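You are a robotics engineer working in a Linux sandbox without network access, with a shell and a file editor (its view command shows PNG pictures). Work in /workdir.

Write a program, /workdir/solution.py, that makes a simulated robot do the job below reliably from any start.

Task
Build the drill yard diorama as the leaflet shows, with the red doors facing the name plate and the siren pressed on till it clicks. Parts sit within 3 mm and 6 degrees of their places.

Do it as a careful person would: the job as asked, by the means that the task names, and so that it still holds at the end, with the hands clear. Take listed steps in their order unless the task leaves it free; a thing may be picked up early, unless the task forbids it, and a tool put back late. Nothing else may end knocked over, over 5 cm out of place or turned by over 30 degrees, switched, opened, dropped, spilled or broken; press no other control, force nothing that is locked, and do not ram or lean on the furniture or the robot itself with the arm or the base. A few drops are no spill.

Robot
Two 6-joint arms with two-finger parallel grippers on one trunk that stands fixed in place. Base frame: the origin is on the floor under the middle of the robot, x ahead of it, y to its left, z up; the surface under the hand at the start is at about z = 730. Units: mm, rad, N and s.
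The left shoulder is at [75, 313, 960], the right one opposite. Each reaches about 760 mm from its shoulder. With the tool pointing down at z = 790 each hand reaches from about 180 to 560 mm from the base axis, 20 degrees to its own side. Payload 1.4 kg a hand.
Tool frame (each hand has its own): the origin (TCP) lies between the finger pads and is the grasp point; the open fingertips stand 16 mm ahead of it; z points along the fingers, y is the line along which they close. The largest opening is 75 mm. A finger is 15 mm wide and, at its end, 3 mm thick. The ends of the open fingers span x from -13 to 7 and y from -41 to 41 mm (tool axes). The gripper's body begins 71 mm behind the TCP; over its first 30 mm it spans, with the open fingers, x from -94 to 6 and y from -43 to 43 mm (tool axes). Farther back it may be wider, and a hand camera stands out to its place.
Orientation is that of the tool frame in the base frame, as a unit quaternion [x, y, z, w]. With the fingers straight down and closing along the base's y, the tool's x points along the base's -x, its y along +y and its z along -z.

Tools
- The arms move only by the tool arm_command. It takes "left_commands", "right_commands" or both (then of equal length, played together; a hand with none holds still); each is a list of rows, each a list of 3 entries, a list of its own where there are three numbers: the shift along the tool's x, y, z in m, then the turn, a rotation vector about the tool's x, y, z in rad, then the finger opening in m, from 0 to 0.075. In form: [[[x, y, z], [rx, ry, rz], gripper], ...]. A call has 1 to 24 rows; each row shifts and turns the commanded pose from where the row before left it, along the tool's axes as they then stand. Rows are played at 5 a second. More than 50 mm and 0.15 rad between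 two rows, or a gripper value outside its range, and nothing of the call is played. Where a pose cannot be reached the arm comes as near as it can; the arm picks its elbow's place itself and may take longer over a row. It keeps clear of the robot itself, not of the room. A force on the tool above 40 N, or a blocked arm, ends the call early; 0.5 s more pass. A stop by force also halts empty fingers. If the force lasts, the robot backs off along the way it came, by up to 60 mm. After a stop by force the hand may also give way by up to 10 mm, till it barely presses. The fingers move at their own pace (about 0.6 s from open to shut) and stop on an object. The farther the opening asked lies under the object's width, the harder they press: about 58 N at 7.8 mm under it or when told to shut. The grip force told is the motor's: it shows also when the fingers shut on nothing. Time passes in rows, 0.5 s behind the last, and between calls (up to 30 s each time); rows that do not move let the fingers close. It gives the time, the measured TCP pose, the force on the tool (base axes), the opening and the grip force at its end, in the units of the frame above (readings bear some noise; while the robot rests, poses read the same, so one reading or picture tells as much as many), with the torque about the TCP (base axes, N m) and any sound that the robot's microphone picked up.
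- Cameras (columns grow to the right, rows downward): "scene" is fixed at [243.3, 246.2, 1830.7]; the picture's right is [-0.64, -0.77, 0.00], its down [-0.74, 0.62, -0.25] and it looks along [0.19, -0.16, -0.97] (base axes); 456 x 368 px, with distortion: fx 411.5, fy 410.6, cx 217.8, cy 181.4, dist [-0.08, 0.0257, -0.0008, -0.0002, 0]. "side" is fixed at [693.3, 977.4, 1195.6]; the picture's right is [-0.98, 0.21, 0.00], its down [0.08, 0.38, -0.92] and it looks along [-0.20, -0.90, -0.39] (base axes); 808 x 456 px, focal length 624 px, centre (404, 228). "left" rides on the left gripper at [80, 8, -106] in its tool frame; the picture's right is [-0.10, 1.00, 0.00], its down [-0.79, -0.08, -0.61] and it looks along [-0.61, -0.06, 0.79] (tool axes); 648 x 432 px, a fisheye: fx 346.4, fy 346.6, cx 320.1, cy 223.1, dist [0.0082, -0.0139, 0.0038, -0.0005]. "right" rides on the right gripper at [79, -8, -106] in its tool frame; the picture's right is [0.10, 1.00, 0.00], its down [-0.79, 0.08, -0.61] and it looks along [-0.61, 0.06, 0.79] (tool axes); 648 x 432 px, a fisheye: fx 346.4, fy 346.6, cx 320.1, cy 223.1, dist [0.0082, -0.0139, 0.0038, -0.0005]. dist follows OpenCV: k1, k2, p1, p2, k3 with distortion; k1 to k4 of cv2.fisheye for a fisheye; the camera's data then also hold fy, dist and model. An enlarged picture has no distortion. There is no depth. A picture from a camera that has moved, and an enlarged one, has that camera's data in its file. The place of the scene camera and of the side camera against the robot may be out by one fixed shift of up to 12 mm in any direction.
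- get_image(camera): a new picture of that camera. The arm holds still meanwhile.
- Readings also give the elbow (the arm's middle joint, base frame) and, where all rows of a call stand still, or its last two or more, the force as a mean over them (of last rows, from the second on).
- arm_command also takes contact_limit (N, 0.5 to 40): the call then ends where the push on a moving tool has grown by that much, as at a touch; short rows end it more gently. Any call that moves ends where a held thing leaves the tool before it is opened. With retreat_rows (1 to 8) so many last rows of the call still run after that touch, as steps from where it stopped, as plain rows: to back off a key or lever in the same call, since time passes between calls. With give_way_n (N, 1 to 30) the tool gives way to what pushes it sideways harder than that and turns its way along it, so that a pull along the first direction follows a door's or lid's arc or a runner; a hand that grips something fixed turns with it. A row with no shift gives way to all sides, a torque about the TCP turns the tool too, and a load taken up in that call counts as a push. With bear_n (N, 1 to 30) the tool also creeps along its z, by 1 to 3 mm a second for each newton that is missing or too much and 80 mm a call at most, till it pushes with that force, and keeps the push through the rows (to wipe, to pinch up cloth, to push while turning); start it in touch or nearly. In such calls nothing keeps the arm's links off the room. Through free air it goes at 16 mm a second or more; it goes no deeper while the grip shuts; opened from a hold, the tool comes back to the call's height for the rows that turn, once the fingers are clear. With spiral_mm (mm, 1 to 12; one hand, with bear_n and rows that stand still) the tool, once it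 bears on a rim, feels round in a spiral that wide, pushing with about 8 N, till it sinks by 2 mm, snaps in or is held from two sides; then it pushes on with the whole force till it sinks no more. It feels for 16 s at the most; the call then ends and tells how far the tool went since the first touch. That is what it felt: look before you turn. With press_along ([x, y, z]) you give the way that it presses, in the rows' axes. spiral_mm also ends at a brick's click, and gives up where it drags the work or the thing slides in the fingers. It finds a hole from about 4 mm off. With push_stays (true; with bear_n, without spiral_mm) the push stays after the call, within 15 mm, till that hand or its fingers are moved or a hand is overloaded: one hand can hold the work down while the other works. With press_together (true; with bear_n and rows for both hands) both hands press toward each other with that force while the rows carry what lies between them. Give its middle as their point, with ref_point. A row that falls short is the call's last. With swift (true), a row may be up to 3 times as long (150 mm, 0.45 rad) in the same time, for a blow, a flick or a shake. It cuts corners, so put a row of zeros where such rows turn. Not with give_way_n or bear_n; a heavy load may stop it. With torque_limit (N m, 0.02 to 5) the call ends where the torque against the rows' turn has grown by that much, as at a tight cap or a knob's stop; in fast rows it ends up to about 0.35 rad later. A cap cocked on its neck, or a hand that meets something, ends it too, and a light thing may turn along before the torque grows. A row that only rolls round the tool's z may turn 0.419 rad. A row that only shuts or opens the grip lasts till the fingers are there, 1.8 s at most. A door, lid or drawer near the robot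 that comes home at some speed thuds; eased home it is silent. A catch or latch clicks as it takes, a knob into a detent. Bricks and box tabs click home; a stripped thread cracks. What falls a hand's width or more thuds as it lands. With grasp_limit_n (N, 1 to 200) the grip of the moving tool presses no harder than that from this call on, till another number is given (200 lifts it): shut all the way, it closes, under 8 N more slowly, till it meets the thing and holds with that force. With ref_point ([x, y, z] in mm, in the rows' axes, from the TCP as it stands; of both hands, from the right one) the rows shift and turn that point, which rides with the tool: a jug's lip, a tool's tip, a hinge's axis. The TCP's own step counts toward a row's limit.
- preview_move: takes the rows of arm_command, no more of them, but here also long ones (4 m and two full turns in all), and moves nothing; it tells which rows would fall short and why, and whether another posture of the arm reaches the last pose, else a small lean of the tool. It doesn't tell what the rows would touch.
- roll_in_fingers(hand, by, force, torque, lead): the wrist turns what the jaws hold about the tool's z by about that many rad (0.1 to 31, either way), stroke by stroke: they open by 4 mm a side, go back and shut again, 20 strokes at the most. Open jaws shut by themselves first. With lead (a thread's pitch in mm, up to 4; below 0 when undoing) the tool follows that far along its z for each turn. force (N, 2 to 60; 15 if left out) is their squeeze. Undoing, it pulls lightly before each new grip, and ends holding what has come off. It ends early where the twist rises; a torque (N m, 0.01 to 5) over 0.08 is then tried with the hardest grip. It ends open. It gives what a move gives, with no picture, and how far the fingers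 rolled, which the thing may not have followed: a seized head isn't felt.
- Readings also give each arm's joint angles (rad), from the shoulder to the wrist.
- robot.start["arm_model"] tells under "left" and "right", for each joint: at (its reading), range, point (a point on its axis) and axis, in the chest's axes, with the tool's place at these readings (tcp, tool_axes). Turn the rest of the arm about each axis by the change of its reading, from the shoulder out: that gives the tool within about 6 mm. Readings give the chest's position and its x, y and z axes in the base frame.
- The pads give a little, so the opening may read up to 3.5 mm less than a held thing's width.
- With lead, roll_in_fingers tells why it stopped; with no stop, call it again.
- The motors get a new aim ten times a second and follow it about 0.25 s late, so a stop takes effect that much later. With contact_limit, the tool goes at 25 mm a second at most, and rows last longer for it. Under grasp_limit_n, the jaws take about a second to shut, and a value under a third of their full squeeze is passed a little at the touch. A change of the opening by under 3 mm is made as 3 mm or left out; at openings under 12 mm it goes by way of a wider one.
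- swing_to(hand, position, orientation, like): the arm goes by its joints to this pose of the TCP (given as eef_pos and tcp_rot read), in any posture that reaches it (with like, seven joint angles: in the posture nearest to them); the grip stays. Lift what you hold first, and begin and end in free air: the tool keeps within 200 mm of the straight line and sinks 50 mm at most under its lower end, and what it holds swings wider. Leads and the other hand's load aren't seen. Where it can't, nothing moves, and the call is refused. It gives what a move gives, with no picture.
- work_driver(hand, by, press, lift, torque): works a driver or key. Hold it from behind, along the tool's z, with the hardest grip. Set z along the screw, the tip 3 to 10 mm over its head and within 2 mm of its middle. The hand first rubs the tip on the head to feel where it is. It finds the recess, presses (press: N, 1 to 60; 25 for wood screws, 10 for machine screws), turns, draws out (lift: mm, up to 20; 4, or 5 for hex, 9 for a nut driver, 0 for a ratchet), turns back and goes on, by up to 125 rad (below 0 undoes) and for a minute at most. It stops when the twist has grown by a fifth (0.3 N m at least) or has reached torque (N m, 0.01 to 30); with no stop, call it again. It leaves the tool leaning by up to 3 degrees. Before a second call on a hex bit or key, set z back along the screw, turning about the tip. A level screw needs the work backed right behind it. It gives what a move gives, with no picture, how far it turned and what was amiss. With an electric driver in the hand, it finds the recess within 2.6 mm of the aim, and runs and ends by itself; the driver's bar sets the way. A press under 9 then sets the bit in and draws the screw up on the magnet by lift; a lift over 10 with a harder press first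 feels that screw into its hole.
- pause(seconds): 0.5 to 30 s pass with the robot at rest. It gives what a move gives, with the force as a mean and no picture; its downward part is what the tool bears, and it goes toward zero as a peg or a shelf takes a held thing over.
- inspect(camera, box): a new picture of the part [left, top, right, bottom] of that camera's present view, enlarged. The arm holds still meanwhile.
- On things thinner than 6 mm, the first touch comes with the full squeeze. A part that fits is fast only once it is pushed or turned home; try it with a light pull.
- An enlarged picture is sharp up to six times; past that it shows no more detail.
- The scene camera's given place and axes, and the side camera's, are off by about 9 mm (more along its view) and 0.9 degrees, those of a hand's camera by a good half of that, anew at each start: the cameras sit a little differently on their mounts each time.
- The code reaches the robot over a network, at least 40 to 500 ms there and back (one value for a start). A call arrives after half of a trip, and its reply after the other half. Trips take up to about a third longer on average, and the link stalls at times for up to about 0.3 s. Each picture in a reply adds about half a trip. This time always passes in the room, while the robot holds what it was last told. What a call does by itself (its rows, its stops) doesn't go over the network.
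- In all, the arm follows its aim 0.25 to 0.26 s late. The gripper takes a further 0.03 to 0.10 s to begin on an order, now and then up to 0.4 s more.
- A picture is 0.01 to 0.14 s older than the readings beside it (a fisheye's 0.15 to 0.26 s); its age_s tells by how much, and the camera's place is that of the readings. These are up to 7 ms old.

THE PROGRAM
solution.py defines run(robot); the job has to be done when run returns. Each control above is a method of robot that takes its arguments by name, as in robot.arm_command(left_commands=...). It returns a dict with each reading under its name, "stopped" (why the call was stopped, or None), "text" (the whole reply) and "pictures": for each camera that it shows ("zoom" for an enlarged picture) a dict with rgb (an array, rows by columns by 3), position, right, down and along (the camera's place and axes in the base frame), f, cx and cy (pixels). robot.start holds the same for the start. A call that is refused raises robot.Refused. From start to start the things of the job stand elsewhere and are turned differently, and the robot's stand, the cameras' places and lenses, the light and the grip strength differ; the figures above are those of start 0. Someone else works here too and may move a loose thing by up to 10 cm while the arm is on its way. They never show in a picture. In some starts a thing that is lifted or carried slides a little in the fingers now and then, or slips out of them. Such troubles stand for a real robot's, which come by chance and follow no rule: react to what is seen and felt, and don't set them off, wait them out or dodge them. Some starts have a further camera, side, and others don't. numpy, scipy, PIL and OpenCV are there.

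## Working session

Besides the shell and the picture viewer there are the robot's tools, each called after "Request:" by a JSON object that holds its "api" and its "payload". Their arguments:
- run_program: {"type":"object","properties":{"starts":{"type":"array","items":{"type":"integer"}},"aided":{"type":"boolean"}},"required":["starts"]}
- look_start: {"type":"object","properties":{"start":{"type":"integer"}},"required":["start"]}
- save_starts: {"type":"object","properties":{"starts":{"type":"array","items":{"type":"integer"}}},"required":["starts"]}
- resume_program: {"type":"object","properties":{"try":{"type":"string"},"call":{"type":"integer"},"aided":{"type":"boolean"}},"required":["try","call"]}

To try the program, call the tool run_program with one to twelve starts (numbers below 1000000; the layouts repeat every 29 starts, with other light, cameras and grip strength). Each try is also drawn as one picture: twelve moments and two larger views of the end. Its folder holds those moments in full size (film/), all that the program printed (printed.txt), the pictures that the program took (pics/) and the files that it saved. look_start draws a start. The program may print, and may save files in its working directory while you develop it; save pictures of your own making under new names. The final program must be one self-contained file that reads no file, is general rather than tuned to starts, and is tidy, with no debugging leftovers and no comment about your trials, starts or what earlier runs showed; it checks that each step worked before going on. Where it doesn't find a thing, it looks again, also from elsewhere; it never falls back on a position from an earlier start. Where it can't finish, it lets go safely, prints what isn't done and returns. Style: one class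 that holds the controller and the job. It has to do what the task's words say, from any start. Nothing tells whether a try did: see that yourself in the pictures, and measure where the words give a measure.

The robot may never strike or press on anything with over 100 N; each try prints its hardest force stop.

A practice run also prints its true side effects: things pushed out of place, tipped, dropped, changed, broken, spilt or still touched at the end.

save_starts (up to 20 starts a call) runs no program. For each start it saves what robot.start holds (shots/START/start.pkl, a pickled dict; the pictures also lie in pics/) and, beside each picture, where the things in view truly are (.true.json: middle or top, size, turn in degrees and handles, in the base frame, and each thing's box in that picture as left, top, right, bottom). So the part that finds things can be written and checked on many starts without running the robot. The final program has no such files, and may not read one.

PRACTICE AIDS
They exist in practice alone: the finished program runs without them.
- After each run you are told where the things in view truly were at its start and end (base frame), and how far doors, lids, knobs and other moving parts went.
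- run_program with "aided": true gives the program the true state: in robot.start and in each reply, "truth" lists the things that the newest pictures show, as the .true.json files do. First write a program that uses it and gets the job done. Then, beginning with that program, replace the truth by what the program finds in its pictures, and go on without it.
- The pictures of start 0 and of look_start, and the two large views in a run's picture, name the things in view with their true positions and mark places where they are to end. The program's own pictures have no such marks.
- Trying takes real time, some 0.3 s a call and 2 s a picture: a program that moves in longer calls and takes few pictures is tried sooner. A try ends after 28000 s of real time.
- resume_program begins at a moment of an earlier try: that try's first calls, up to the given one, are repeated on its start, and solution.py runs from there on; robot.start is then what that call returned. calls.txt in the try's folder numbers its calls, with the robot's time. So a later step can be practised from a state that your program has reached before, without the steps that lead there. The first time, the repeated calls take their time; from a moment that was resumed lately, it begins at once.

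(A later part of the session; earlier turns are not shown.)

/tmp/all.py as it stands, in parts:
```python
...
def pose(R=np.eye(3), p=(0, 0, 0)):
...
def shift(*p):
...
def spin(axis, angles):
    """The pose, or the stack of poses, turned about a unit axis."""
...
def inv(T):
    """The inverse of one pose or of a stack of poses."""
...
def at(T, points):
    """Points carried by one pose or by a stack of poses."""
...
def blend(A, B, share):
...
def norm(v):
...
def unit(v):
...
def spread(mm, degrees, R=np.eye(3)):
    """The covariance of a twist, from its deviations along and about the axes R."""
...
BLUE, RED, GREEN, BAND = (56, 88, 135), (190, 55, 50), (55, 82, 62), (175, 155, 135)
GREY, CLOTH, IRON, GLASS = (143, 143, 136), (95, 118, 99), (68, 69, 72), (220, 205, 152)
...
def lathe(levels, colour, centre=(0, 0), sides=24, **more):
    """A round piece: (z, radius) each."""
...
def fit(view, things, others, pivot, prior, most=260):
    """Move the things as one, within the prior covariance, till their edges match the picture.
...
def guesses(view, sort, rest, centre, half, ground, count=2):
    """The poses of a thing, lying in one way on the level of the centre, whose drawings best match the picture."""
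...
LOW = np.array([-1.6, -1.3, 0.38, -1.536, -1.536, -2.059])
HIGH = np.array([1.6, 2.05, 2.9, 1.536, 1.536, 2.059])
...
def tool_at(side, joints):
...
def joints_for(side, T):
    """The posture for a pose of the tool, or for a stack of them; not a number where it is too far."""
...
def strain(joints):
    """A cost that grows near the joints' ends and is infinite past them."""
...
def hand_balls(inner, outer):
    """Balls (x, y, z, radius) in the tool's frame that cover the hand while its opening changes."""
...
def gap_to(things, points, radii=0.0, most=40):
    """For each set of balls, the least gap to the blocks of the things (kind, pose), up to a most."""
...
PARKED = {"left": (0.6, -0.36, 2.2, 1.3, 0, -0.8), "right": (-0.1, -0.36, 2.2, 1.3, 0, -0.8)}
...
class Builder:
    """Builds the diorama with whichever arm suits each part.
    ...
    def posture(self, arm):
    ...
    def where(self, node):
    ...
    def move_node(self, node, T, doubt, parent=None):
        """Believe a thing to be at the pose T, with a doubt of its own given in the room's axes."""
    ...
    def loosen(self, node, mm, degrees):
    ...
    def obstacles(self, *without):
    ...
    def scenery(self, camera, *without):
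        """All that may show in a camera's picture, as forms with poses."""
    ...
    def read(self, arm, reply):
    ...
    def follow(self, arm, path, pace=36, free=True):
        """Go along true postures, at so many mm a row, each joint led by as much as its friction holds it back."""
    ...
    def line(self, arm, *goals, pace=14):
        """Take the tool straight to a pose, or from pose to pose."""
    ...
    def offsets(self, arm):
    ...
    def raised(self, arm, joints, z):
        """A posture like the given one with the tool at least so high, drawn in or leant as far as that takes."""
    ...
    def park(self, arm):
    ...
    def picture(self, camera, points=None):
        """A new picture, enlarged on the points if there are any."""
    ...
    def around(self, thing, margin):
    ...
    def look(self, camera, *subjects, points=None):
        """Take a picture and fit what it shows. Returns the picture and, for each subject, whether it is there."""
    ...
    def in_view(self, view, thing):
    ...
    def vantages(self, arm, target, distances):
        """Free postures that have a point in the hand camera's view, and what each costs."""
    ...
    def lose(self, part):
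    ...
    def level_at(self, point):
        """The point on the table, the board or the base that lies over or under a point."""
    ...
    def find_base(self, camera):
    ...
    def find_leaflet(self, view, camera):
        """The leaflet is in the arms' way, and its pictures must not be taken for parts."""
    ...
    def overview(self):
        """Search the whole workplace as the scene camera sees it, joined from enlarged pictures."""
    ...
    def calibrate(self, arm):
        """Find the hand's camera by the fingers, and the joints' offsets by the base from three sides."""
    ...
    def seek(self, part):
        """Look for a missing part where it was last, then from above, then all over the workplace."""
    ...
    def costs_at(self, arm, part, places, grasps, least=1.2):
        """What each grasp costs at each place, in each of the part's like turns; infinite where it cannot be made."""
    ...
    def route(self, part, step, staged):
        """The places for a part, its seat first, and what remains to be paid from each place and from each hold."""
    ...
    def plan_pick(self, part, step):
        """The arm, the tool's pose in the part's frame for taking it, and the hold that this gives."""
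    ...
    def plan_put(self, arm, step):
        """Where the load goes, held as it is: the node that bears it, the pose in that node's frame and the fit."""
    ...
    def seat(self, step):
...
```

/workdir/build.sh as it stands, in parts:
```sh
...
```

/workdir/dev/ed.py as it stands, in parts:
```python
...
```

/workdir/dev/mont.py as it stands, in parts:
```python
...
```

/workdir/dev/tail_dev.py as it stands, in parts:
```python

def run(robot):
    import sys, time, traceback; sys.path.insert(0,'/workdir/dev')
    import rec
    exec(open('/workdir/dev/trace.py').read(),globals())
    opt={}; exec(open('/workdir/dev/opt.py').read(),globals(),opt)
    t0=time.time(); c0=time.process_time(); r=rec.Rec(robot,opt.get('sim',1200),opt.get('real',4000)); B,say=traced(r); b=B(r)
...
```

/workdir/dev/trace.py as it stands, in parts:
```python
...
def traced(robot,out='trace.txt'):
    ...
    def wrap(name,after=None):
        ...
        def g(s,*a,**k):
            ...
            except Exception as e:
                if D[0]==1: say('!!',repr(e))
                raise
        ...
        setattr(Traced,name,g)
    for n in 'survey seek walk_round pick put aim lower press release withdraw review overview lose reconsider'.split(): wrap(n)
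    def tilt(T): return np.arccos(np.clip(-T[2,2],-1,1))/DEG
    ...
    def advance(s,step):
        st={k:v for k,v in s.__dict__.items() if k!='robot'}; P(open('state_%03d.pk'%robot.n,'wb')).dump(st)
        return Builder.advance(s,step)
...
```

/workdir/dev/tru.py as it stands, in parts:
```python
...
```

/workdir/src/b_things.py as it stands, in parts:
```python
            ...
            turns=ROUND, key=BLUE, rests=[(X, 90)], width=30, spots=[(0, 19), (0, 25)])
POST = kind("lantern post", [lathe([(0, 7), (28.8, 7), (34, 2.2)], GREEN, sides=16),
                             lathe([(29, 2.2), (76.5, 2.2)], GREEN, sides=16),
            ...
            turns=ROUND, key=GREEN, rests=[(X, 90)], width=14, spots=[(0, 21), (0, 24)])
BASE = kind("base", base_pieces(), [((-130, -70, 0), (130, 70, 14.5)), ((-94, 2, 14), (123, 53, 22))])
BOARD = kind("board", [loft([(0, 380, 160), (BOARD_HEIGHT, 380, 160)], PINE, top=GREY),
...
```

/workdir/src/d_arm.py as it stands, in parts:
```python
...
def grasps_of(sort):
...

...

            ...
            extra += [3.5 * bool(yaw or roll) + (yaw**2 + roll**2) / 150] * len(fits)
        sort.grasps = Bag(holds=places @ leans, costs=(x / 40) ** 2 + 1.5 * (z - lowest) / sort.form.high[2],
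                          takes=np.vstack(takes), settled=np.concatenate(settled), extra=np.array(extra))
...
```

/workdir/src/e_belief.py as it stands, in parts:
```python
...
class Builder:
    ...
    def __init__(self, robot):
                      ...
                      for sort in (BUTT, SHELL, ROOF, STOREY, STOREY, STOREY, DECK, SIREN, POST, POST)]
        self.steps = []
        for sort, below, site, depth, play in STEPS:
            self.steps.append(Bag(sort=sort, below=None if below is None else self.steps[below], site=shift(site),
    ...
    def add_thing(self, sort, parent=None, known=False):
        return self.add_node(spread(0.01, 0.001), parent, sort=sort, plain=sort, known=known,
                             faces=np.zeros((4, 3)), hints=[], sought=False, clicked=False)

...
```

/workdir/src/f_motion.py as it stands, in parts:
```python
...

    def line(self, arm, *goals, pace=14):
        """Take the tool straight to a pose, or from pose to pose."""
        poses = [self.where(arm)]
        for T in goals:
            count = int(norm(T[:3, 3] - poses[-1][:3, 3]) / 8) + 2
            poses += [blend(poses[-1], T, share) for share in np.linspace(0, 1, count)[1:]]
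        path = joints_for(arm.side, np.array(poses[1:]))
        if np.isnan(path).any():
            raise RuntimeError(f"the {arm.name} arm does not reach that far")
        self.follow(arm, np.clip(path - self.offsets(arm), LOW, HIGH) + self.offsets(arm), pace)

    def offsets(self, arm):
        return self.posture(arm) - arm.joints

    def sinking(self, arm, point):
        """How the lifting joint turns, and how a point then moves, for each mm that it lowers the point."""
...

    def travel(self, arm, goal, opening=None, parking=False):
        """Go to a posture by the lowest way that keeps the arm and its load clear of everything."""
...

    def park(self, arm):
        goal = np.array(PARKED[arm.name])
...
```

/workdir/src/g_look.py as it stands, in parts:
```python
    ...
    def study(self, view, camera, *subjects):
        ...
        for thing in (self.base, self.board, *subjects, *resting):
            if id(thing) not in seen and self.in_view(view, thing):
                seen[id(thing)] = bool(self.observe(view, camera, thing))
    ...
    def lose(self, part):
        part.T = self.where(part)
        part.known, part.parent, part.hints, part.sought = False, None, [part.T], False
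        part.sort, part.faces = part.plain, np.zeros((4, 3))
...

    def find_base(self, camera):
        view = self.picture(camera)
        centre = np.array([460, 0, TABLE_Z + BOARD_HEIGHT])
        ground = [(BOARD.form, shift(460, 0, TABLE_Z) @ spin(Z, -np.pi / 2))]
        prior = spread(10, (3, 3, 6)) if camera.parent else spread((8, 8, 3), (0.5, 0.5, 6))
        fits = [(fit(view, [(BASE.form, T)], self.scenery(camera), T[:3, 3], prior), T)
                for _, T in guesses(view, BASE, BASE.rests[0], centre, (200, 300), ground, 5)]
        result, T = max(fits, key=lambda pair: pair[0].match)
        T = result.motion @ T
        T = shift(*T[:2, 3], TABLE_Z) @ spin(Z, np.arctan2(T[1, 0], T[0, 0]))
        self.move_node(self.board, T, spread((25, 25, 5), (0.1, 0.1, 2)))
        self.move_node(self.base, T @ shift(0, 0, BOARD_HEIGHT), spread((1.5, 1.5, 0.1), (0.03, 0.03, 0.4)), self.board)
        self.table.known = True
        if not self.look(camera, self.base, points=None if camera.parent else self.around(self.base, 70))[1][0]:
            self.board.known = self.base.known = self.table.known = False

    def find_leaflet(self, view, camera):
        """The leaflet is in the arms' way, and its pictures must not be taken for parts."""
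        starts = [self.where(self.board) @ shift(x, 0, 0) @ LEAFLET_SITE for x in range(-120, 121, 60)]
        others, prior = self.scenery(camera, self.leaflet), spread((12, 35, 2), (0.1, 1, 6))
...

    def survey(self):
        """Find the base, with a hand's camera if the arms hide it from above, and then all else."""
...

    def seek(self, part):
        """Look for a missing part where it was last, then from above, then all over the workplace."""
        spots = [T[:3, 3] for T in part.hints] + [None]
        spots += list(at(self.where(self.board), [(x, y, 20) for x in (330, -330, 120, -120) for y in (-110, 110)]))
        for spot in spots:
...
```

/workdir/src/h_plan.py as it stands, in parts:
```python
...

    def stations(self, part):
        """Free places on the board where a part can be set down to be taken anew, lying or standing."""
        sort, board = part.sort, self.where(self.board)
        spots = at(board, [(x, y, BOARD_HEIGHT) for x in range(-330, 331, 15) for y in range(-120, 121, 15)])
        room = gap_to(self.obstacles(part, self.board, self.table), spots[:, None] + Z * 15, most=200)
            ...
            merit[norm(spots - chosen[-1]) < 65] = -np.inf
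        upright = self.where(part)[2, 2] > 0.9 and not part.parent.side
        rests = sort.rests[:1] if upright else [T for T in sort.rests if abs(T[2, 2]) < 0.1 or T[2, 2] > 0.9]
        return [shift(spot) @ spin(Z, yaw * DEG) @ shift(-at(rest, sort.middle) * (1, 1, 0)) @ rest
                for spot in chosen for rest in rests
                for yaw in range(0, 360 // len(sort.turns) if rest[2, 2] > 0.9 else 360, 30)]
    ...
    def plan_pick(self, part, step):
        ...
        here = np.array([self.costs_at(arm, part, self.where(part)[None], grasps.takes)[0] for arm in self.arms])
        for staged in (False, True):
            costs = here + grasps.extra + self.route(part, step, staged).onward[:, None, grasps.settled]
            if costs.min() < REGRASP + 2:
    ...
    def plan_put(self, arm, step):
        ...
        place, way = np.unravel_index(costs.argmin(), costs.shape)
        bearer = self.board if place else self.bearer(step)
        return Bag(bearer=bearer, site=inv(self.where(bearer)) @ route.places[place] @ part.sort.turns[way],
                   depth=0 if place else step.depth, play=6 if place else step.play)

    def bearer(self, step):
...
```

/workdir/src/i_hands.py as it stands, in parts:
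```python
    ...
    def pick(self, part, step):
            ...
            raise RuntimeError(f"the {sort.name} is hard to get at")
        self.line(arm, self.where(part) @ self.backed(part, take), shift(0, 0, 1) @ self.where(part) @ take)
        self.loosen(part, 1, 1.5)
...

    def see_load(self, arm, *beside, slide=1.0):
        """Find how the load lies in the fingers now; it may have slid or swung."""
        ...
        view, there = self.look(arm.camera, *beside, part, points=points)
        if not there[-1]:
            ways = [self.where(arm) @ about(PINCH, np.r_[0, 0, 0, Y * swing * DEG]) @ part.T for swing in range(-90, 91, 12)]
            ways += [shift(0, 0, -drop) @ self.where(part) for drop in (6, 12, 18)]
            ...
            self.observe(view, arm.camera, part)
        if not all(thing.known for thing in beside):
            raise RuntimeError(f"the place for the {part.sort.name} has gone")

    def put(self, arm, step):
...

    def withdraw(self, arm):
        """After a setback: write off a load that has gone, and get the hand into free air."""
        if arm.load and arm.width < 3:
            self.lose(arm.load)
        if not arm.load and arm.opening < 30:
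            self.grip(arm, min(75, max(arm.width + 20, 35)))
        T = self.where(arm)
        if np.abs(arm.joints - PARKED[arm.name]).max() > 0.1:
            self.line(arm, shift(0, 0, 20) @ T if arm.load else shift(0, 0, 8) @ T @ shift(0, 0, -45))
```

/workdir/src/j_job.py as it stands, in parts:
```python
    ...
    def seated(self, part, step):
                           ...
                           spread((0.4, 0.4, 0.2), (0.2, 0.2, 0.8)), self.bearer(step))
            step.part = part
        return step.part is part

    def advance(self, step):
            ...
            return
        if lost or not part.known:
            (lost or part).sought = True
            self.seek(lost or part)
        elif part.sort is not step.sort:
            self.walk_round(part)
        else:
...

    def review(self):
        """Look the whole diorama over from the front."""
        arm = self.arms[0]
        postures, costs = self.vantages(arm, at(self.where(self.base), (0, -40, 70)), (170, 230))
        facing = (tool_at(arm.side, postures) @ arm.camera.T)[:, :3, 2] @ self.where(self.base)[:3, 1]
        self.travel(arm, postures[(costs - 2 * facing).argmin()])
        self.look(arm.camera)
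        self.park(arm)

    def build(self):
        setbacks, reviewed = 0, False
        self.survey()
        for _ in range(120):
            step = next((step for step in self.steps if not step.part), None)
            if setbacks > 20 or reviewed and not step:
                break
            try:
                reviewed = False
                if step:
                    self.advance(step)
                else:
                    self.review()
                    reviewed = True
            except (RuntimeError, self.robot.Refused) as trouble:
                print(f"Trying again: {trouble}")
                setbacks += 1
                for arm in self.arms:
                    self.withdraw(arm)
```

```bash
cd /workdir; cat dev/plantest.py dev/lib.py; python3 - <<'E'
import sys; sys.path.insert(0,'dev')
from ed import *
cut('b_things','POST = kind(','BASE = kind(','''POST = kind("lantern post", [lathe([(0, 7), (30, 7), (35.2, 2.2)], GREEN, sides=16),
                             lathe([(30, 2.2), (79.1, 2.2)], GREEN, sides=16),
                             lathe([(79.1, 3.7), (90, 6.7)], GLASS, sides=16),
                             lathe([(90, 7.5), (96.3, 1.5), (97, 1)], GREEN, sides=16)],
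            turns=ROUND, key=GREEN, rests=[(X, 90)], width=14, spots=[(0, 21), (0, 24)])
''')
E
```

```text
exec(open('/workdir/dev/lib.py').read())
class Fake:
    def __init__(s,k): s.start=tru.start(k)
def setup(k):
    b=Builder(Fake(k)); W=world(tru.truth(k)); z=spread(1,1)
    B=W[-1][1]; b.move_node(b.board,B,z); b.table.known=True
    b.move_node(b.base,[T for s,T in W if s is BASE][0],z,b.board)
    b.move_node(b.leaflet,B@LEAFLET_SITE,z,b.board)
    have=[(s,T) for s,T in W if s.width]
    if sum(s is POST for s,T in have)<2: have=[(s,T) for s,T in have if s is not POST]+[(POST,B@shift(*x,9)) for x in HOLDER_SITES]
    for p,st in zip(b.parts,b.steps):
        i=next((i for i,(s,T) in enumerate(have) if s is st.sort),None)
        if i is None: print('  no truth',st.sort.name); continue
        p.sort,T=have.pop(i); b.move_node(p,T,z,b.board)
    for a in b.arms: a.joints=np.array(PARKED[a.name],float)
    return b
if __name__=='__main__':
  for k in map(int,sys.argv[1:]):
    b=setup(k); msg=''; t0=time.time()
    for p,st in zip(b.parts,b.steps):
        msg+=' |'+st.sort.name.split()[-1][:4]
        for n in range(4):
            try:
                if not p.known: raise RuntimeError('?')
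                arm,take,hold=b.plan_pick(p,st); T=b.where(p)
                c1=b.costs_at(arm,p,T[None],take[None])[0,0,0]
                p.parent=arm; p.T=inv(hold); arm.load=p
                be,U=b.plan_put(arm,st); U=b.where(be)@U
                c2=b.costs_at(arm,p,U[None],hold[None])[0,0,0]
                msg+=' %s%s%.0f,%.0f'%(arm.name[0].upper(),'*'*(not np.allclose(take,hold)),c1,c2)
                arm.load=None; b.move_node(p,U,spread(1,1),be)
                if be is not b.board: break
            except RuntimeError as e:
                msg+=' FAIL'; b.move_node(p,b.seat(st),spread(1,1),b.bearer(st)); p.sort=st.sort
                for a in b.arms: a.load=None
                break
        st.part=p
    print(k,msg,'%.0fs'%(time.time()-t0),flush=True)
import sys,glob,pickle,time
sys.path.insert(0,'/workdir/dev')
exec(compile(''.join(open(f).read() for f in sorted(glob.glob('/workdir/src/[a-y]_*.py'))),'/tmp/all.py','exec'))
open('/tmp/all.py','w').write(''.join(open(f).read() for f in sorted(glob.glob('/workdir/src/[a-y]_*.py'))))
from mont import mont
import kin,tru
np.set_printoptions(precision=2,suppress=True,linewidth=170)
def overlay(view,things,others=(),crop=None,up=1,gamma=.8,size=600):
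    e=edge_points(view,list(things),list(others),1,4000)
    im=(255*(view.rgb/255.)**gamma).astype('u1'); u=project(view,e.points)
    if crop and len(u):
        c=(u.min(0)+u.max(0))/2; h=(u.max(0)-u.min(0)).max()*crop/2
        k=size/(2*h); M=np.array([[k,0,size/2-k*c[0]],[0,k,size/2-k*c[1]]])
        im=cv2.warpAffine(im,M,(size,size),flags=cv2.INTER_CUBIC); u=u*k+M[:,2]
    elif up>1:
        im=cv2.resize(im,None,fx=up,fy=up,interpolation=cv2.INTER_CUBIC); u=(u+.5)*up-.5
    for p in u: cv2.circle(im,(int(p[0]*16),int(p[1]*16)),10,(0,255,255),-1,cv2.LINE_AA,4)
    return im
def render(view,things,k=2):
    h,w=view.rgb.shape[:2]; px=np.stack(np.meshgrid(np.arange(0,w,k),np.arange(0,h,k)),-1)
    r=rays_through(view,px).reshape(-1,3)
    return np.vstack([cast(things,view.T[:3,3],r[i:i+20000])[1] for i in range(0,len(r),20000)]).reshape(px.shape[0],-1,3).astype('u1')
NAMES={'tower ground storey':GROUND,'tower window storey':WINDOW,'tower roof deck':DECK,'model pump house':HOUSE,'pump house roof':ROOF,'model water butt':BUTT,'model lantern post':POST,'model siren':SIREN,'diorama base':BASE}
def world(truth):
    out=[]
    for t in truth:
        if t['name'] in NAMES:
            k=NAMES[t['name']]; R=spin(Z,t['yaw']*DEG)
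            if t['tilt']>45: R=R@spin(X,t['tilt']*DEG)
            out.append((k,shift(t['centre'])@R@shift(-k.middle)))
    B=[T for n,T in out if n is BASE][0]@shift(0,0,-9)
    return out+[(BOARD,B),(TABLE,B)]
```

```bash
cd /workdir; python3 - <<'E'
import sys; sys.path.insert(0,'dev')
from ed import *
sub('b_things','spots=[(0, 21), (0, 24)])','spots=[(0, 21), (0, 24), (-2.7, 21), (2.7, 21)])')
sub('d_arm','costs=(x / 40) ** 2 + 1.5 * (z - lowest) / sort.form.high[2],','costs=(x / sort.form.high[0]) ** 2 + 1.5 * (z - lowest) / sort.form.high[2],')
sub('h_plan','''        """Free places on the board where a part can be set down to be taken anew, lying or standing."""
        sort, board = part.sort, self.where(self.board)
''','''        """Free places where a part can be set down to be taken anew; a post stands safely only in a socket."""
        sort, board = part.sort, self.where(self.board)
        if sort is POST:
            return [self.seat(step) for step in self.steps if step.sort is POST and not step.part]
''')
sub('h_plan','''        bearer = self.board if place else self.bearer(step)
        return Bag(bearer=bearer, site=inv(self.where(bearer)) @ route.places[place] @ part.sort.turns[way],
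                   depth=0 if place else step.depth, play=6 if place else step.play)
''','''        flat = place and part.sort is not POST
        bearer, depth, play = (self.board, 0, 6) if flat else (self.bearer(step), step.depth, step.play)
        return Bag(bearer=bearer, site=inv(self.where(bearer)) @ route.places[place] @ part.sort.turns[way],
                   depth=depth, play=play)
''')
E
python3 - <<'E'
s=open('/workdir/dev/plantest.py').read()
i=s.index("if __name__")
s=s[:i]+'''def chain(b,p,st):
    msg=''
    for n in range(5):
        try:
            if not p.known: raise RuntimeError('?')
            arm,take,hold=b.plan_pick(p,st); T=b.where(p)
            c1=b.costs_at(arm,p,T[None],take[None])[0,0,0]
            p.parent=arm; p.T=inv(hold); arm.load=p
            t=b.plan_put(arm,st); U=b.over(t,0)
            c2=b.costs_at(arm,p,U[None],hold[None])[0,0,0]
            msg+=' %s%s%.0f,%.0f'%(arm.name[0].upper(),'*'*(not np.allclose(take,hold)),c1,c2)
            arm.load=None; b.move_node(p,U,spread(1,1),t.bearer)
            if misfit(p.sort,U,b.seat(st))[0]<1: return msg
        except RuntimeError as e: break
    b.move_node(p,b.seat(st),spread(1,1),b.bearer(st)); p.sort=st.sort
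    for a in b.arms: a.load=None
    return msg+' FAIL'
if __name__=='__main__':
  drop=sys.argv[1]=='drop'
  for k in map(int,sys.argv[1+drop:]):
    b=setup(k); msg=''; t0=time.time(); rng=np.random.default_rng(k)
    for p,st in zip(b.parts,b.steps):
        msg+=' |'+st.sort.name.split()[-1][:4]
        if drop and p.known:
            a,c=b.where(p)[:3,3],b.seat(st)[:3,3]
            for _ in range(200):
                i=rng.integers(len(p.sort.rests)); r=p.sort.rests[i]; q=b.level_at(a+(c-a)*rng.random()+rng.normal(size=3)*40)
                T=shift(q)@spin(Z,rng.random()*6.3)@shift(-at(r,p.sort.middle)*(1,1,0))@r
                if gap_to(b.obstacles(p),at(T,p.sort.corners)[None]+Z*1.5)[0]>0.5: break
            b.move_node(p,T,spread(1,1),b.board); msg+='[%d %d,%d,%d]'%(i,*q)
        m=chain(b,p,st)
        msg=msg+m if not drop or 'FAIL' in m else msg[:msg.rindex('[')]+'%d:%d'%(i,m.count(',')) if p.known else msg
        st.part=p
    print(k,msg,'%.0fs'%(time.time()-t0),flush=True)
'''
open('/workdir/dev/plantest.py','w').write(s)
E
cd dev; (python3 plantest.py 0 3 7 14 17 20 26 28 > /tmp/a.txt 2>&1 &  python3 plantest.py drop 2 5 7 9 10 11 12 13 > /tmp/b.txt 2>&1; wait); cat /tmp/a.txt /tmp/b.txt
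```

```text
0  |butt R0,0 |hous L*0,0 |roof L1,1 |stor L0,0 |stor L0,0 |stor L0,0 |deck L1,1 |sire L1,1 |post R1,1 |post R0,0 4s
3  |butt R0,0 |hous R*0,0 |roof L*2,1 |stor L0,0 |stor L0,0 |stor L0,0 |deck L1,1 |sire L1,1 |post R1,1 |post R0,0 3s
7  |butt R0,0 |hous R0,0 |roof L0,1 |stor L0,0 |stor L0,0 |stor L0,0 |deck L1,1 |sire L1,1 |post R1,1 |post R0,0 1s
14  |butt R0,0 |hous L*0,0 |roof R2,1 |stor L0,0 |stor L0,0 |stor L0,0 |deck L1,1 |sire L1,1 |post R1,1 |post R0,0 2s
17  |butt R0,0 |hous R*0,0 |roof R1,1 |stor L0,0 |stor L0,0 |stor L0,0 |deck L0,1 |sire L1,1 |post R0,0 |post R0,0 2s
20  |butt R0,0 |hous R*0,0 R0,0 |roof R0,1 |stor L0,0 |stor L0,0 |stor L0,0 |deck L1,1 |sire L1,1 |post R0,0 |post R0,0 12s
26  |butt R0,0 |hous R0,0 |roof L1,1 |stor L0,0 |stor L0,0 |stor L0,0 |deck L1,1 |sire L1,1 |post R1,1 |post R0,0 1s
28  |butt R0,0 |hous R*1,1 |roof L1,1 |stor L0,0 |stor L0,0 |stor L0,0 |deck L1,1 |sire L1,1 |post R1,1 |post R0,0 1s
2  |butt1:2 |hous[1 549,-84,739] FAIL |roof0:1 |stor5:2 |stor2:2 |stor0:1 |deck2:2 |sire2:2 |post1:1 |post0:1 52s
5  |butt1:1 |hous4:2 |roof1:2 |stor0:1 |stor2:2 |stor0:1 |deck2:2 |sire2:2 |post1:1 |post[1 427,-184,739] FAIL 47s
7  |butt1:1 |hous5:2 |roof2:1 |stor0:1 |stor2:2 |stor1:1 |deck0:1 |sire2:2 |post[1 467,66,753] FAIL |post0:1 25s
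9  |butt0:1 |hous[5 685,-163,730] FAIL |roof0:1 |stor5:3 |stor0:1 |stor[2 536,166,739] FAIL |deck0:1 |sire2:2 |post1:1 |post1:1 39s
10  |butt1:1 |hous0:1 |roof[1 386,-130,739] FAIL |stor3:2 |stor0:1 |stor1:1 |deck0:1 |sire2:2 |post0:1 |post0:1 29s
11  |butt0:1 |hous3:1 |roof[1 437,-14,761] FAIL |stor5:2 |stor2:2 |stor[2 539,54,739] FAIL |deck0:1 |sire[1 395,28,753] FAIL |post0:1 |post1:1 26s
12  |butt0:1 |hous[2 536,-104,739] FAIL |roof2:1 |stor4:1 |stor0:1 |stor2:2 |deck0:1 |sire1:1 |post[1 350,108,753] FAIL |post1:1 10s
13  |butt1:2 |hous4:1 |roof[1 441,-6,761] FAIL |stor5:2 |stor1:1 |stor0:1 |deck0:1 |sire1:1 |post1:1 |post0:1 23s
```

```bash
cd /workdir; ls runs | tr '\n' ' '; du -sh runs; df -h /workdir | tail -1; cat > dev/events.py <<'E'
"""events.py RUNGLOB : jumps of things in the truth while no hand is near them."""
import sys,glob,pickle,zlib,numpy as np
for d in sorted(glob.glob('/workdir/runs/'+sys.argv[1])):
    f=open(d+'/log.pk','rb'); last={}; n=-1; out=[]
    while True:
        try: name,k,r=pickle.loads(zlib.decompress(pickle.load(f)))
        except EOFError: break
        n+=1
        for t in r.get('truth') or []:
            key=t.get('id') or t['name']; c=np.array(t['centre'],float)
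            L=last.setdefault(key,[])
            near=min(np.linalg.norm(np.array(r[h+'_eef_pos'])-c) for h in('left','right'))
            j=min(range(len(L)),key=lambda i:np.linalg.norm(L[i]-c)) if L else None
            if j is not None and np.linalg.norm(L[j]-c)<4: L[j]=c; continue
            if near>70 and n>30 and L: out.append('%d %s %s t%.0f'%(n,t['name'][-10:],c.round().astype(int).tolist(),t.get('tilt',0)))
            L.append(c)
    print(d[-12:],out[:12])
E
python3 dev/events.py '01[12]_*'; python3 - <<'E'
import sys; sys.path.insert(0,'/workdir/dev')
import tru; print(tru.truth(0)[0])
E
```

```text
003_start0 004_start0 005_start1 005_start14 005_start5 006_start14 006_start2 007_start0 007_start14 008_start14 009_start0 009_start1 009_start3 009_start4 010_start1 010_start11 010_start13 010_start14 010_start17 010_start20 010_start21 010_start26 010_start28 010_start6 010_start8 010_start9 011_start2 011_start7 012_start11 012_start14 012_start2 012_start26 012_start5 012_start7 2.0G	runs
/dev/vda        252G  3.9G   78G   5% /
{'name': 'diorama base', 'centre': [512.0, 103.0, 750.0], 'size': [260.0, 140.0, 22.0], 'yaw': -90.0, 'tilt': 0, 'foot_top_z': [739.0, 761.0], 'box': [315, 194, 507, 283]}Traceback (most recent call last):
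  File "/workdir/dev/events.py", line 12, in <module>
    near=min(np.linalg.norm(np.array(r[h+'_eef_pos'])-c) for h in('left','right'))
  File "/workdir/dev/events.py", line 12, in <genexpr>
    near=min(np.linalg.norm(np.array(r[h+'_eef_pos'])-c) for h in('left','right'))
                                     ~^^^^^^^^^^^^^^
KeyError: 'left_eef_pos'
```

```bash
cd /workdir; sed -i "s/        for t in r.get('truth') or \[\]:/        if 'left_eef_pos' in r: R=r\n        for t in r.get('truth') or []:/; s/np.array(r\[h/np.array(R[h/" dev/events.py; python3 dev/events.py '01[12]_*'; rm -rf runs/00[3-9]*
```

```text
s/011_start2 ['349 pump house [543, -127, 767] t0', '664 odel siren [-229, 269, 21] t145', '665 odel siren [-831, 546, 10] t85', '666 odel siren [-861, 522, 10] t83']
s/011_start7 []
/012_start11 []
/012_start14 []
s/012_start2 []
/012_start26 []
s/012_start5 []
s/012_start7 ['60 ntern post [337, 21, 747] t89', '61 ntern post [337, 17, 743] t98']
```

```bash
cd /workdir; python3 - <<'E'
import sys; sys.path.insert(0,'dev')
from ed import *
# ---- belief
sub('e_belief','''hints=[], sought=False, clicked=False)''','''hints=[], sought=0, clicked=False)''')
sub('e_belief','''        self.steps = []
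''','''        self.steps, self.tried, self.surveyed, self.reviewed = [], [], False, False
''')
# ---- motion
cut('f_motion','    def travel(self','    def park(','''    def ways(self, arm, start, goal):
        """Ways between two postures, the lowest first. A load stays low till it is beside a high goal."""
        A, B = tool_at(arm.side, np.array([start, goal]))
        for rise, back in itertools.product((0, 25, 55), (75, 115)):
            top = shift(back * unit((A - B)[:3, 3] * (1, 1, 0))) @ B
            stops = joints_for(arm.side, np.array([shift(0, 0, A[2, 3] + rise - B[2, 3]) @ top, top]))
            if arm.load and B[2, 3] > A[2, 3] + rise + 50 and np.isfinite(strain(stops - self.offsets(arm))).all():
                yield [start, self.raised(arm, start, A[2, 3] + rise), *stops, goal]
        yield [start, goal]
        for rise in (0, 25, 50, 85, 130, 190):
            z = min(max(A[2, 3], B[2, 3]) + rise, min(A[2, 3], B[2, 3]) + 260)
            yield [start, self.raised(arm, start, z), self.raised(arm, goal, z), goal]

    def travel(self, arm, goal, opening=None, parking=False):
        """Go to a posture by the lowest way that keeps the arm and its load clear of everything."""
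        if np.isnan(goal).any():
            raise RuntimeError(f"the {arm.name} arm does not reach that far")
        for other in self.arms:
            if other is not arm and not parking:
                self.park(other)
        opening = arm.opening if opening is None or arm.load else opening
        hand = hand_balls(*((arm.width,) * 2 if arm.load else sorted((arm.width, opening))))
        if arm.load:
            hand = np.r_[hand, np.pad(at(arm.load.T, arm.load.sort.skin), ((0, 0), (0, 1)))]
        start, obstacles = self.posture(arm), self.obstacles(arm.load)
        ends = tool_at(arm.side, np.array([start, goal]))[:, :2, 3]
        ways = []
        for stops in self.ways(arm, start, goal):
            path = np.vstack([np.linspace(a, b, int(np.abs(b - a).max() / 0.025) + 2) for a, b in zip(stops, stops[1:])])
            gaps = self.gaps(arm, path, hand, obstacles)
            away = norm(tool_at(arm.side, path)[:, None, :2, 3] - ends)
            wanted = np.minimum((gaps[[0, -1]] - 2 + 0.2 * away).min(1), 18)
            ways.append(((gaps - wanted).min(), (gaps - np.minimum(wanted, 5)).min(), path))
            if ways[-1][0] >= 0:
                break
        _, spare, path = max(ways, key=lambda way: min(way[0], 0) + 3 * min(way[1], 0))
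        if spare < -2:
            raise RuntimeError(f"the {arm.name} arm has no free way")
        arm.opening = opening
        self.follow(arm, path)

''')
cut('f_motion','    def line(self','    def offsets(','''    def line(self, arm, *goals, pace=14):
        """Take the tool straight to a pose, or from pose to pose."""
        poses = [self.where(arm)]
        for T in goals:
            count = int(norm(T[:3, 3] - poses[-1][:3, 3]) / 8) + 2
            poses += [blend(poses[-1], T, share) for share in np.linspace(0, 1, count)[1:]]
        path = joints_for(arm.side, np.array(poses[1:]))
        if np.isnan(path).any():
            raise RuntimeError(f"the {arm.name} arm does not reach that far")
        self.follow(arm, np.clip(path - self.offsets(arm), LOW, HIGH) + self.offsets(arm), pace)

    def rise(self, arm, mm):
        self.follow(arm, self.raised(arm, self.posture(arm), self.where(arm)[2, 3] + mm), 14)

''')
# ---- look
sub('g_look','''part.known, part.parent, part.hints, part.sought = False, None, [part.T], False''','''part.known, part.parent, part.hints, part.sought = False, None, [part.T], 0''')
cut('g_look','    def find_base(','    def find_leaflet(','''    def find_base(self, camera):
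        """Find the base; the board under it lies where the base stood at first."""
        view, first = self.picture(camera), not self.board.known
        board = shift(460, 0, TABLE_Z) @ spin(Z, -np.pi / 2) if first else self.where(self.board)
        prior = spread(10, (3, 3, 6)) if camera.parent else spread((8, 8, 3), (0.5, 0.5, 6))
        fits = [(fit(view, [(BASE.form, T)], self.scenery(camera), T[:3, 3], prior), T) for _, T in
                guesses(view, BASE, BASE.rests[0], at(board, Z * BOARD_HEIGHT), (200, 300), [(BOARD.form, board)], 5)]
        result, T = max(fits, key=lambda pair: pair[0].match)
        T = result.motion @ T
        T = shift(*T[:2, 3], board[2, 3]) @ spin(Z, np.arctan2(T[1, 0], T[0, 0]))
        if first:
            self.move_node(self.board, T, spread((25, 25, 5), (0.1, 0.1, 2)))
        mm, degrees = (1.5, 0.4) if first else (8, 2)
        self.move_node(self.base, T @ shift(0, 0, BOARD_HEIGHT), spread((mm, mm, 0.1), (0.03, 0.03, degrees)), self.board)
        self.table.known = True
        self.base.known = self.look(camera, self.base, points=None if camera.parent else self.around(self.base, 70))[1][0]
        self.board.known = self.table.known = self.base.known or not first

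''')
cut('g_look','    def survey(','    def seek(','''    def seek_base(self):
        """Look for the base from above and, if the arms hide it there, with their own cameras."""
        for arm in self.arms:
            self.park(arm)
        self.find_base(self.scene)
        for arm in self.arms:
            if not self.base.known:
                self.travel(arm, joints_for(arm.side, shift(320, 50 + 90 * arm.side, 1000) @ DOWN))
                self.find_base(arm.camera)
                self.park(arm)
        if not self.base.known:
            raise RuntimeError("the base is not to be seen")

    def survey(self):
        for post, site in zip(self.parts[-2:], HOLDER_SITES):
            post.hints = [self.where(self.board) @ shift(*site, BOARD_HEIGHT)]
        self.overview()
        for arm in self.arms:
            self.calibrate(arm)
        self.surveyed = True

''')
sub('g_look','''            if id(thing) not in seen and self.in_view(view, thing):''','''            if thing.known and id(thing) not in seen and self.in_view(view, thing):''')
sub('g_look','''        spots = [T[:3, 3] for T in part.hints] + [None]
''','''        part.sought += 1
        spots = [T[:3, 3] for T in part.hints] + [None]
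''')
# ---- plan
cut('h_plan','    def stations(','        spots = at(board','''    def free_spots(self, part):
        """Points on the board, well apart, with room for a part."""
        sort, board = part.sort, self.where(self.board)
''')
sub('h_plan','''        upright = self.where(part)[2, 2] > 0.9 and not part.parent.side
''','''        return chosen

    def stations(self, part):
        """Poses in which a part can be set down to be taken anew; a post stands safely only in a socket."""
        sort = part.sort
        if sort is POST:
            return [self.seat(step) for step in self.steps if step.sort is POST and not step.part]
        upright = self.where(part)[2, 2] > 0.9 and not part.parent.side
''')
sub('h_plan','for spot in chosen for rest in rests','for spot in self.free_spots(part) for rest in rests')
sub('h_plan','''        for staged in (False, True):
            costs = here + grasps.extra''','''        tools = self.where(part) @ part.sort.turns[:, None] @ grasps.takes
        for tool in self.tried:
            here += 1.5 * np.exp(4 * ((tools * tool)[..., :3, :3].sum((-1, -2)) - 3))
        for staged in (False, True):
            costs = here + grasps.extra''')
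# ---- hands
sub('i_hands','''        self.line(arm, self.where(part) @ self.backed(part, take), shift''','''        self.tried.append(self.where(part) @ take)
        self.line(arm, self.where(part) @ self.backed(part, take), shift''')
cut('i_hands','    def see_load(','        if not there[-1]:','''    def see_load(self, arm, bearer=None, slide=1.0):
        """Find how the load lies in the fingers now, as it may have slid or swung, and where its bearer is."""
        part, beside = arm.load, [self.base, bearer or self.base]
        self.loosen(part, slide * np.array([2.5, 0.6, 2.5]), slide * np.array([2, 5, 2]))
        view, there = self.look(arm.camera, *beside, *[part][part.sort.round:])
        if part.sort.round:
            view, (*_, held) = self.look(arm.camera, *beside, part, points=self.around(part, 16))
            there.append(held)
''')
sub('i_hands','''        if not all(thing.known for thing in beside):
            raise RuntimeError(f"the place for the {part.sort.name} has gone")
''','''        if bearer and bearer is not self.board and not (bearer.known and any(there[:2])):
            self.base.known = there[0]
            raise RuntimeError(f"the place for the {part.sort.name} is not to be seen")
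''')
cut('i_hands','    def withdraw(','','''    def withdraw(self, arm):
        """After a setback: write off a load that has gone, and get the hand into free air."""
        if arm.load and arm.width < 3:
            self.lose(arm.load)
        if not arm.load and arm.opening < 30:
            self.grip(arm, min(75, max(arm.width + 20, 35)))
        if np.abs(arm.joints - PARKED[arm.name]).max() > 0.1 and self.where(arm)[2, 3] < TABLE_Z + 280:
            back = joints_for(arm.side, shift(0, 0, 4) @ self.where(arm) @ shift(0, 0, -40))
            if not arm.load and np.isfinite(strain(back - self.offsets(arm))):
                self.follow(arm, back, 14)
            else:
                self.rise(arm, 25)

    def set_down(self, arm):
        """Give a load up: lay it on a free spot of the board, turned as it is held."""
        part, R = arm.load, pose(self.where(arm.load)[:3, :3])
        places = np.array([shift(spot - Z * at(R, part.sort.corners)[:, 2].min()) @ R for spot in self.free_spots(part)])
        tool = places[self.costs_at(arm, part, places, inv(part.T)[None], 0)[:, 0, 0].argmin()] @ inv(part.T)
        self.travel(arm, joints_for(arm.side, shift(0, 0, 24) @ tool))
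        self.line(arm, tool)
        self.release(arm, self.board)

''')
# ---- job
sub('j_job','''            step.part = part
        return step.part is part
''','''            step.part, self.tried = part, []
        return step.part is part
''')
cut('j_job','        if lost or not part.known:','        elif part.sort is not','''        if lost or not part.known:
            if not lost and part.sought > 1:
                raise RuntimeError(f"the {part.sort.name} is nowhere to be seen")
            self.seek(lost or part)
''')
cut('j_job','    def review(','','''    def review(self):
        """Look the whole diorama over from the front, and strike out any step whose part has left its seat."""
        arm, bearers = self.arms[0], [step.below for step in self.steps]
        tops = [step for step in self.steps if not any(step is below for below in bearers)]
        postures, costs = self.vantages(arm, at(self.where(self.base), (0, -40, 70)), (170, 230))
        facing = (tool_at(arm.side, postures) @ arm.camera.T)[:, :3, 2] @ self.where(self.base)[:3, 1]
        self.travel(arm, postures[(costs - 2 * facing).argmin()])
        self.look(arm.camera)
        for step in tops:
            if step.part:
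                self.loosen(step.part, 2, 3)
                self.look(arm.camera, step.part, points=self.around(step.part, 25))
            if step.part:
                part, step.part = step.part, None
                self.seated(part, step)
        self.reviewed = all(step.part for step in self.steps)

    def proceed(self):
        step = next((step for step in self.steps if not step.part), None)
        if not self.base.known:
            self.seek_base()
        elif not self.surveyed:
            self.survey()
        elif step:
            self.advance(step)
        else:
            self.review()

    def attempt(self, action, *arguments):
        """Do something; if it goes wrong, say so and return False."""
        try:
            action(*arguments)
        except (RuntimeError, ValueError, self.robot.Refused) as trouble:
            print(f"Setback: {trouble}")
            return False
        return True

    def build(self):
        setbacks = []
        for _ in range(120):
            done = sum(bool(step.part) for step in self.steps)
            if self.reviewed or len(setbacks) > 24 or setbacks.count(done) > 9:
                break
            if not self.attempt(self.proceed):
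                setbacks.append(done)
                for arm in self.arms:
                    self.attempt(self.withdraw, arm)
        for arm in self.arms:
            if arm.load:
                self.attempt(self.set_down, arm)
            self.attempt(self.park, arm)
        undone = [step.sort.name for step in self.steps if not step.part]
        print(f"Not in place: {', '.join(undone)}." if undone else "The diorama is built.")
''')
open('/workdir/src/z_run.py','w').write('''

def run(robot):
    Builder(robot).build()
''')
s=open('dev/trace.py').read()
s=s.replace("'survey seek walk_round","'seek_base set_down survey seek walk_round")
s=s.replace("if D[0]==1: say('!!',repr(e))","if D[0]==1: say('!!',repr(e),*([_tb.format_exc()] if type(e) is not RuntimeError else []))")
open('dev/trace.py','w').write(s)
E
cat > dev/opt.py <<'E'
sim=1300; real=9000
E
./build.sh dev/tail_dev.py; grep -n "part.sort.round:\]" src/*.py
```

```text
1742 solution.py
src/i_hands.py:45:        view, there = self.look(arm.camera, *beside, *[part][part.sort.round:])
```

```bash
cd /workdir; python3 - <<'E'
import sys; sys.path.insert(0,'dev')
from ed import *
cut('i_hands','        view, there = self.look(arm.camera, *beside, *[part]','            ways = [self.where(arm) @ about','''        if part.sort.round:
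            _, there = self.look(arm.camera, *beside)
            view, (*_, held) = self.look(arm.camera, *beside, part, points=self.around(part, 16))
        else:
            view, (*there, held) = self.look(arm.camera, *beside, part)
        if not held:
''')
sub('i_hands','any(there[:2])','any(there)')
E
cat > dev/opt.py <<'E'
sim=330; real=1500
def setup(b):
    s=b.steps; s[6].part=b.parts[6]; s[6].below=None
    b.steps=[s[6],s[7],s[8],s[9]]; b.review=lambda: setattr(b,'reviewed',True)
E
./build.sh dev/tail_dev.py; sed -n 38,66p src/i_hands.py
```

```text
1743 solution.py
        self.line(arm, shift(0, 0, 24) @ self.where(arm))
        self.see_load(arm)

    def see_load(self, arm, bearer=None, slide=1.0):
        """Find how the load lies in the fingers now, as it may have slid or swung, and where its bearer is."""
        part, beside = arm.load, [self.base, bearer or self.base]
        self.loosen(part, slide * np.array([2.5, 0.6, 2.5]), slide * np.array([2, 5, 2]))
        if part.sort.round:
            _, there = self.look(arm.camera, *beside)
            view, (*_, held) = self.look(arm.camera, *beside, part, points=self.around(part, 16))
        else:
            view, (*there, held) = self.look(arm.camera, *beside, part)
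        if not held:
            ways = [self.where(arm) @ about(PINCH, np.r_[0, 0, 0, Y * swing * DEG]) @ part.T for swing in range(-90, 91, 12)]
            ways += [shift(0, 0, -drop) @ self.where(part) for drop in (6, 12, 18)]
            others = self.scenery(arm.camera, part)
            score, T = max((self.rate(view, part.sort, way, others) for way in ways), key=lambda pair: pair[0])
            if score < 0.16:
                raise RuntimeError(f"the {part.sort.name} is not to be seen in the fingers")
            self.move_node(part, T, spread(2, 3), arm)
            self.observe(view, arm.camera, part)
        if bearer and bearer is not self.board and not (bearer.known and any(there)):
            self.base.known = there[0]
            raise RuntimeError(f"the place for the {part.sort.name} is not to be seen")

    def put(self, arm, step):
        """Set the load into its seat or, if it is not held rightly for that, down on the board."""
        part = arm.load
        for _ in range(3):
```

Request:
{"api": "run_program", "payload": {"starts": [4,7,9,14], "aided": true}}

```text
start 4: the program ran to its end; ended at 46 s after 25 calls; force stops 0; side effects: none; picture: runs/013_start4/film.png
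truly, at the start (base frame, mm): tower ground storey middle [343.0, 222.0, 768.0], turned -92.0 degrees; tower window storey middle [639.0, 161.0, 765.0], turned -114.0 degrees; tower window storey middle [609.0, 420.0, 768.0], turned 111.0 degrees; tower roof deck middle [380.0, 459.0, 754.0], turned 61.0 degrees; model pump house middle [482.0, -301.0, 763.0], turned 6.0 degrees; pump house roof middle [413.0, -99.0, 752.0], turned 58.0 degrees; model water butt middle [348.0, -208.0, 758.0], turned 165.0 degrees; model lantern post middle [492.0, -217.0, 787.0], turned -90.0 degrees; model lantern post middle [552.0, -217.0, 787.0], turned -90.0 degrees; model siren middle [285.0, -104.0, 740.0], turned -89.0 degrees; diorama base middle [462.0, 103.0, 750.0], turned -90.0 degrees; diorama project board middle [462.0, 103.0, 739.0], turned -90.0 degrees
truly, at the end (base frame, mm): tower ground storey middle [343.0, 222.0, 768.0], turned -92.0 degrees; tower window storey middle [639.0, 161.0, 765.0], turned -114.0 degrees; tower window storey middle [609.0, 420.0, 768.0], turned 111.0 degrees; tower roof deck middle [380.0, 459.0, 754.0], turned 61.0 degrees; model pump house middle [482.0, -301.0, 763.0], turned 6.0 degrees; pump house roof middle [413.0, -99.0, 752.0], turned 58.0 degrees; model water butt middle [348.0, -208.0, 758.0], turned 165.0 degrees; model lantern post middle [492.0, -217.0, 787.0], turned -90.0 degrees; model lantern post middle [552.0, -217.0, 787.0], turned -90.0 degrees; model siren middle [285.0, -104.0, 740.0], turned -89.0 degrees; diorama base middle [462.0, 103.0, 750.0], turned -90.0 degrees; diorama project board middle [462.0, 103.0, 739.0], turned -90.0 degrees; diorama leaflet middle [781.0, 115.0, 863.0], turned -90.0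 degrees
^^^^^
  File "solution.py", line 1702, in proceed
    self.advance(step)
    ~~~~~~~~~~~~^^^^^^
  File "<string>", line 75, in advance
AttributeError: Can't get local object 'setup.<locals>.<lambda>'

done 1 real 122 cpu 5 sim 45

start 7: the program ran to its end; ended at 47 s after 25 calls; force stops 0; side effects: none; picture: runs/013_start7/film.png
truly, at the start (base frame, mm): tower ground storey middle [387.0, 217.0, 768.0], turned 147.0 degrees; tower window storey middle [501.0, 391.0, 768.0], turned 156.0 degrees; tower window storey middle [601.0, 401.0, 768.0], turned 40.0 degrees; tower roof deck middle [409.0, 331.0, 754.0], turned 75.0 degrees; model pump house middle [659.0, -2.0, 767.0], turned -168.0 degrees; pump house roof middle [370.0, -27.0, 752.0], turned 173.0 degrees; model water butt middle [456.0, -316.0, 758.0], turned -107.0 degrees; model lantern post middle [542.0, -267.0, 787.0], turned -90.0 degrees; model lantern post middle [602.0, -267.0, 787.0], turned -90.0 degrees; model siren middle [403.0, -142.0, 748.0], turned -13.0 degrees; diorama base middle [512.0, 53.0, 750.0], turned -90.0 degrees; diorama project board middle [512.0, 53.0, 739.0], turned -90.0 degrees
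truly, at the end (base frame, mm): tower ground storey middle [387.0, 217.0, 768.0], turned 147.0 degrees; tower window storey middle [501.0, 391.0, 768.0], turned 156.0 degrees; tower window storey middle [601.0, 401.0, 768.0], turned 40.0 degrees; tower roof deck middle [409.0, 331.0, 754.0], turned 75.0 degrees; model pump house middle [659.0, -2.0, 767.0], turned -168.0 degrees; pump house roof middle [370.0, -27.0, 752.0], turned 173.0 degrees; model water butt middle [456.0, -316.0, 758.0], turned -107.0 degrees; model lantern post middle [542.0, -267.0, 787.0], turned -90.0 degrees; model lantern post middle [602.0, -267.0, 787.0], turned -90.0 degrees; model siren middle [403.0, -142.0, 748.0], turned -13.0 degrees; diorama base middle [512.0, 53.0, 750.0], turned -90.0 degrees; diorama project board middle [512.0, 53.0, 739.0], turned -90.0 degrees; diorama leaflet middle [844.0, 135.0, 863.0], turned -84.0 degrees
^^^^^
  File "solution.py", line 1702, in proceed
    self.advance(step)
    ~~~~~~~~~~~~^^^^^^
  File "<string>", line 75, in advance
AttributeError: Can't get local object 'setup.<locals>.<lambda>'

done 1 real 124 cpu 5 sim 46

start 9: the program ran to its end; ended at 50 s after 25 calls; force stops 0; side effects: none; picture: runs/013_start9/film.png
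truly, at the start (base frame, mm): tower ground storey middle [362.0, 303.0, 768.0], turned -90.0 degrees; tower window storey middle [541.0, 224.0, 768.0], turned 27.0 degrees; tower window storey middle [565.0, 109.0, 768.0], turned -10.0 degrees; tower roof deck middle [335.0, 474.0, 754.0], turned 55.0 degrees; model pump house middle [585.0, -198.0, 765.0], turned 7.0 degrees; pump house roof middle [248.0, -57.0, 752.0], turned 157.0 degrees; model water butt middle [346.0, -236.0, 758.0], turned -166.0 degrees; model lantern post middle [442.0, -217.0, 787.0], turned -90.0 degrees; model lantern post middle [502.0, -217.0, 787.0], turned -90.0 degrees; model siren middle [242.0, 23.0, 739.0], turned 49.0 degrees; diorama base middle [412.0, 103.0, 750.0], turned -90.0 degrees; diorama project board middle [412.0, 103.0, 739.0], turned -90.0 degrees
truly, at the end (base frame, mm): tower ground storey middle [362.0, 303.0, 768.0], turned -90.0 degrees; tower window storey middle [541.0, 224.0, 768.0], turned 27.0 degrees; tower window storey middle [565.0, 109.0, 768.0], turned -10.0 degrees; tower roof deck middle [335.0, 474.0, 754.0], turned 55.0 degrees; model pump house middle [585.0, -198.0, 765.0], turned 7.0 degrees; pump house roof middle [248.0, -57.0, 752.0], turned 157.0 degrees; model water butt middle [346.0, -236.0, 758.0], turned -166.0 degrees; model lantern post middle [442.0, -217.0, 787.0], turned -90.0 degrees; model lantern post middle [502.0, -217.0, 787.0], turned -90.0 degrees; model siren middle [242.0, 23.0, 739.0], turned 49.0 degrees; diorama base middle [412.0, 103.0, 750.0], turned -90.0 degrees; diorama project board middle [412.0, 103.0, 739.0], turned -90.0 degrees; diorama leaflet middle [744.0, 168.0, 863.0], turned -88.0 degrees
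^^^^^
  File "solution.py", line 1702, in proceed
    self.advance(step)
    ~~~~~~~~~~~~^^^^^^
  File "<string>", line 75, in advance
AttributeError: Can't get local object 'setup.<locals>.<lambda>'

done 1 real 131 cpu 5 sim 49

start 14: the program ran to its end; ended at 44 s after 24 calls; force stops 0; side effects: none; picture: runs/013_start14/film.png
truly, at the start (base frame, mm): tower ground storey middle [318.0, 142.0, 768.0], turned 179.0 degrees; tower window storey middle [462.0, 320.0, 768.0], turned -90.0 degrees; tower window storey middle [613.0, 228.0, 768.0], turned -57.0 degrees; tower roof deck middle [348.0, 374.0, 754.0], turned -117.0 degrees; model pump house middle [608.0, 61.0, 767.0], turned 99.0 degrees; pump house roof middle [508.0, -139.0, 752.0], turned 174.0 degrees; model water butt middle [363.0, -193.0, 758.0], turned 114.0 degrees; model lantern post middle [492.0, -217.0, 787.0], turned -90.0 degrees; model lantern post middle [552.0, -217.0, 787.0], turned -90.0 degrees; model siren middle [323.0, 39.0, 748.0], turned -96.0 degrees; diorama base middle [462.0, 103.0, 750.0], turned -90.0 degrees; diorama project board middle [462.0, 103.0, 739.0], turned -90.0 degrees
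truly, at the end (base frame, mm): tower ground storey middle [318.0, 142.0, 768.0], turned 179.0 degrees; tower window storey middle [462.0, 320.0, 768.0], turned -90.0 degrees; tower window storey middle [613.0, 228.0, 768.0], turned -57.0 degrees; tower roof deck middle [348.0, 374.0, 754.0], turned -117.0 degrees; model pump house middle [608.0, 61.0, 767.0], turned 99.0 degrees; pump house roof middle [508.0, -139.0, 752.0], turned 174.0 degrees; model water butt middle [363.0, -193.0, 758.0], turned 114.0 degrees; model lantern post middle [492.0, -217.0, 787.0], turned -90.0 degrees; model lantern post middle [552.0, -217.0, 787.0], turned -90.0 degrees; model siren middle [323.0, 39.0, 748.0], turned -96.0 degrees; diorama base middle [462.0, 103.0, 750.0], turned -90.0 degrees; diorama project board middle [462.0, 103.0, 739.0], turned -90.0 degrees; diorama leaflet middle [785.0, 105.0, 863.0], turned -88.0 degrees
^^^^^
  File "solution.py", line 1702, in proceed
    self.advance(step)
    ~~~~~~~~~~~~^^^^^^
  File "<string>", line 75, in advance
AttributeError: Can't get local object 'setup.<locals>.<lambda>'

done 1 real 119 cpu 6 sim 43
```

```bash
cd /workdir; sed -i "s/if k!='robot'}/if k!='robot' and not callable(v)}/" dev/trace.py; rm -rf runs/013*
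```

```text
(no output)
```

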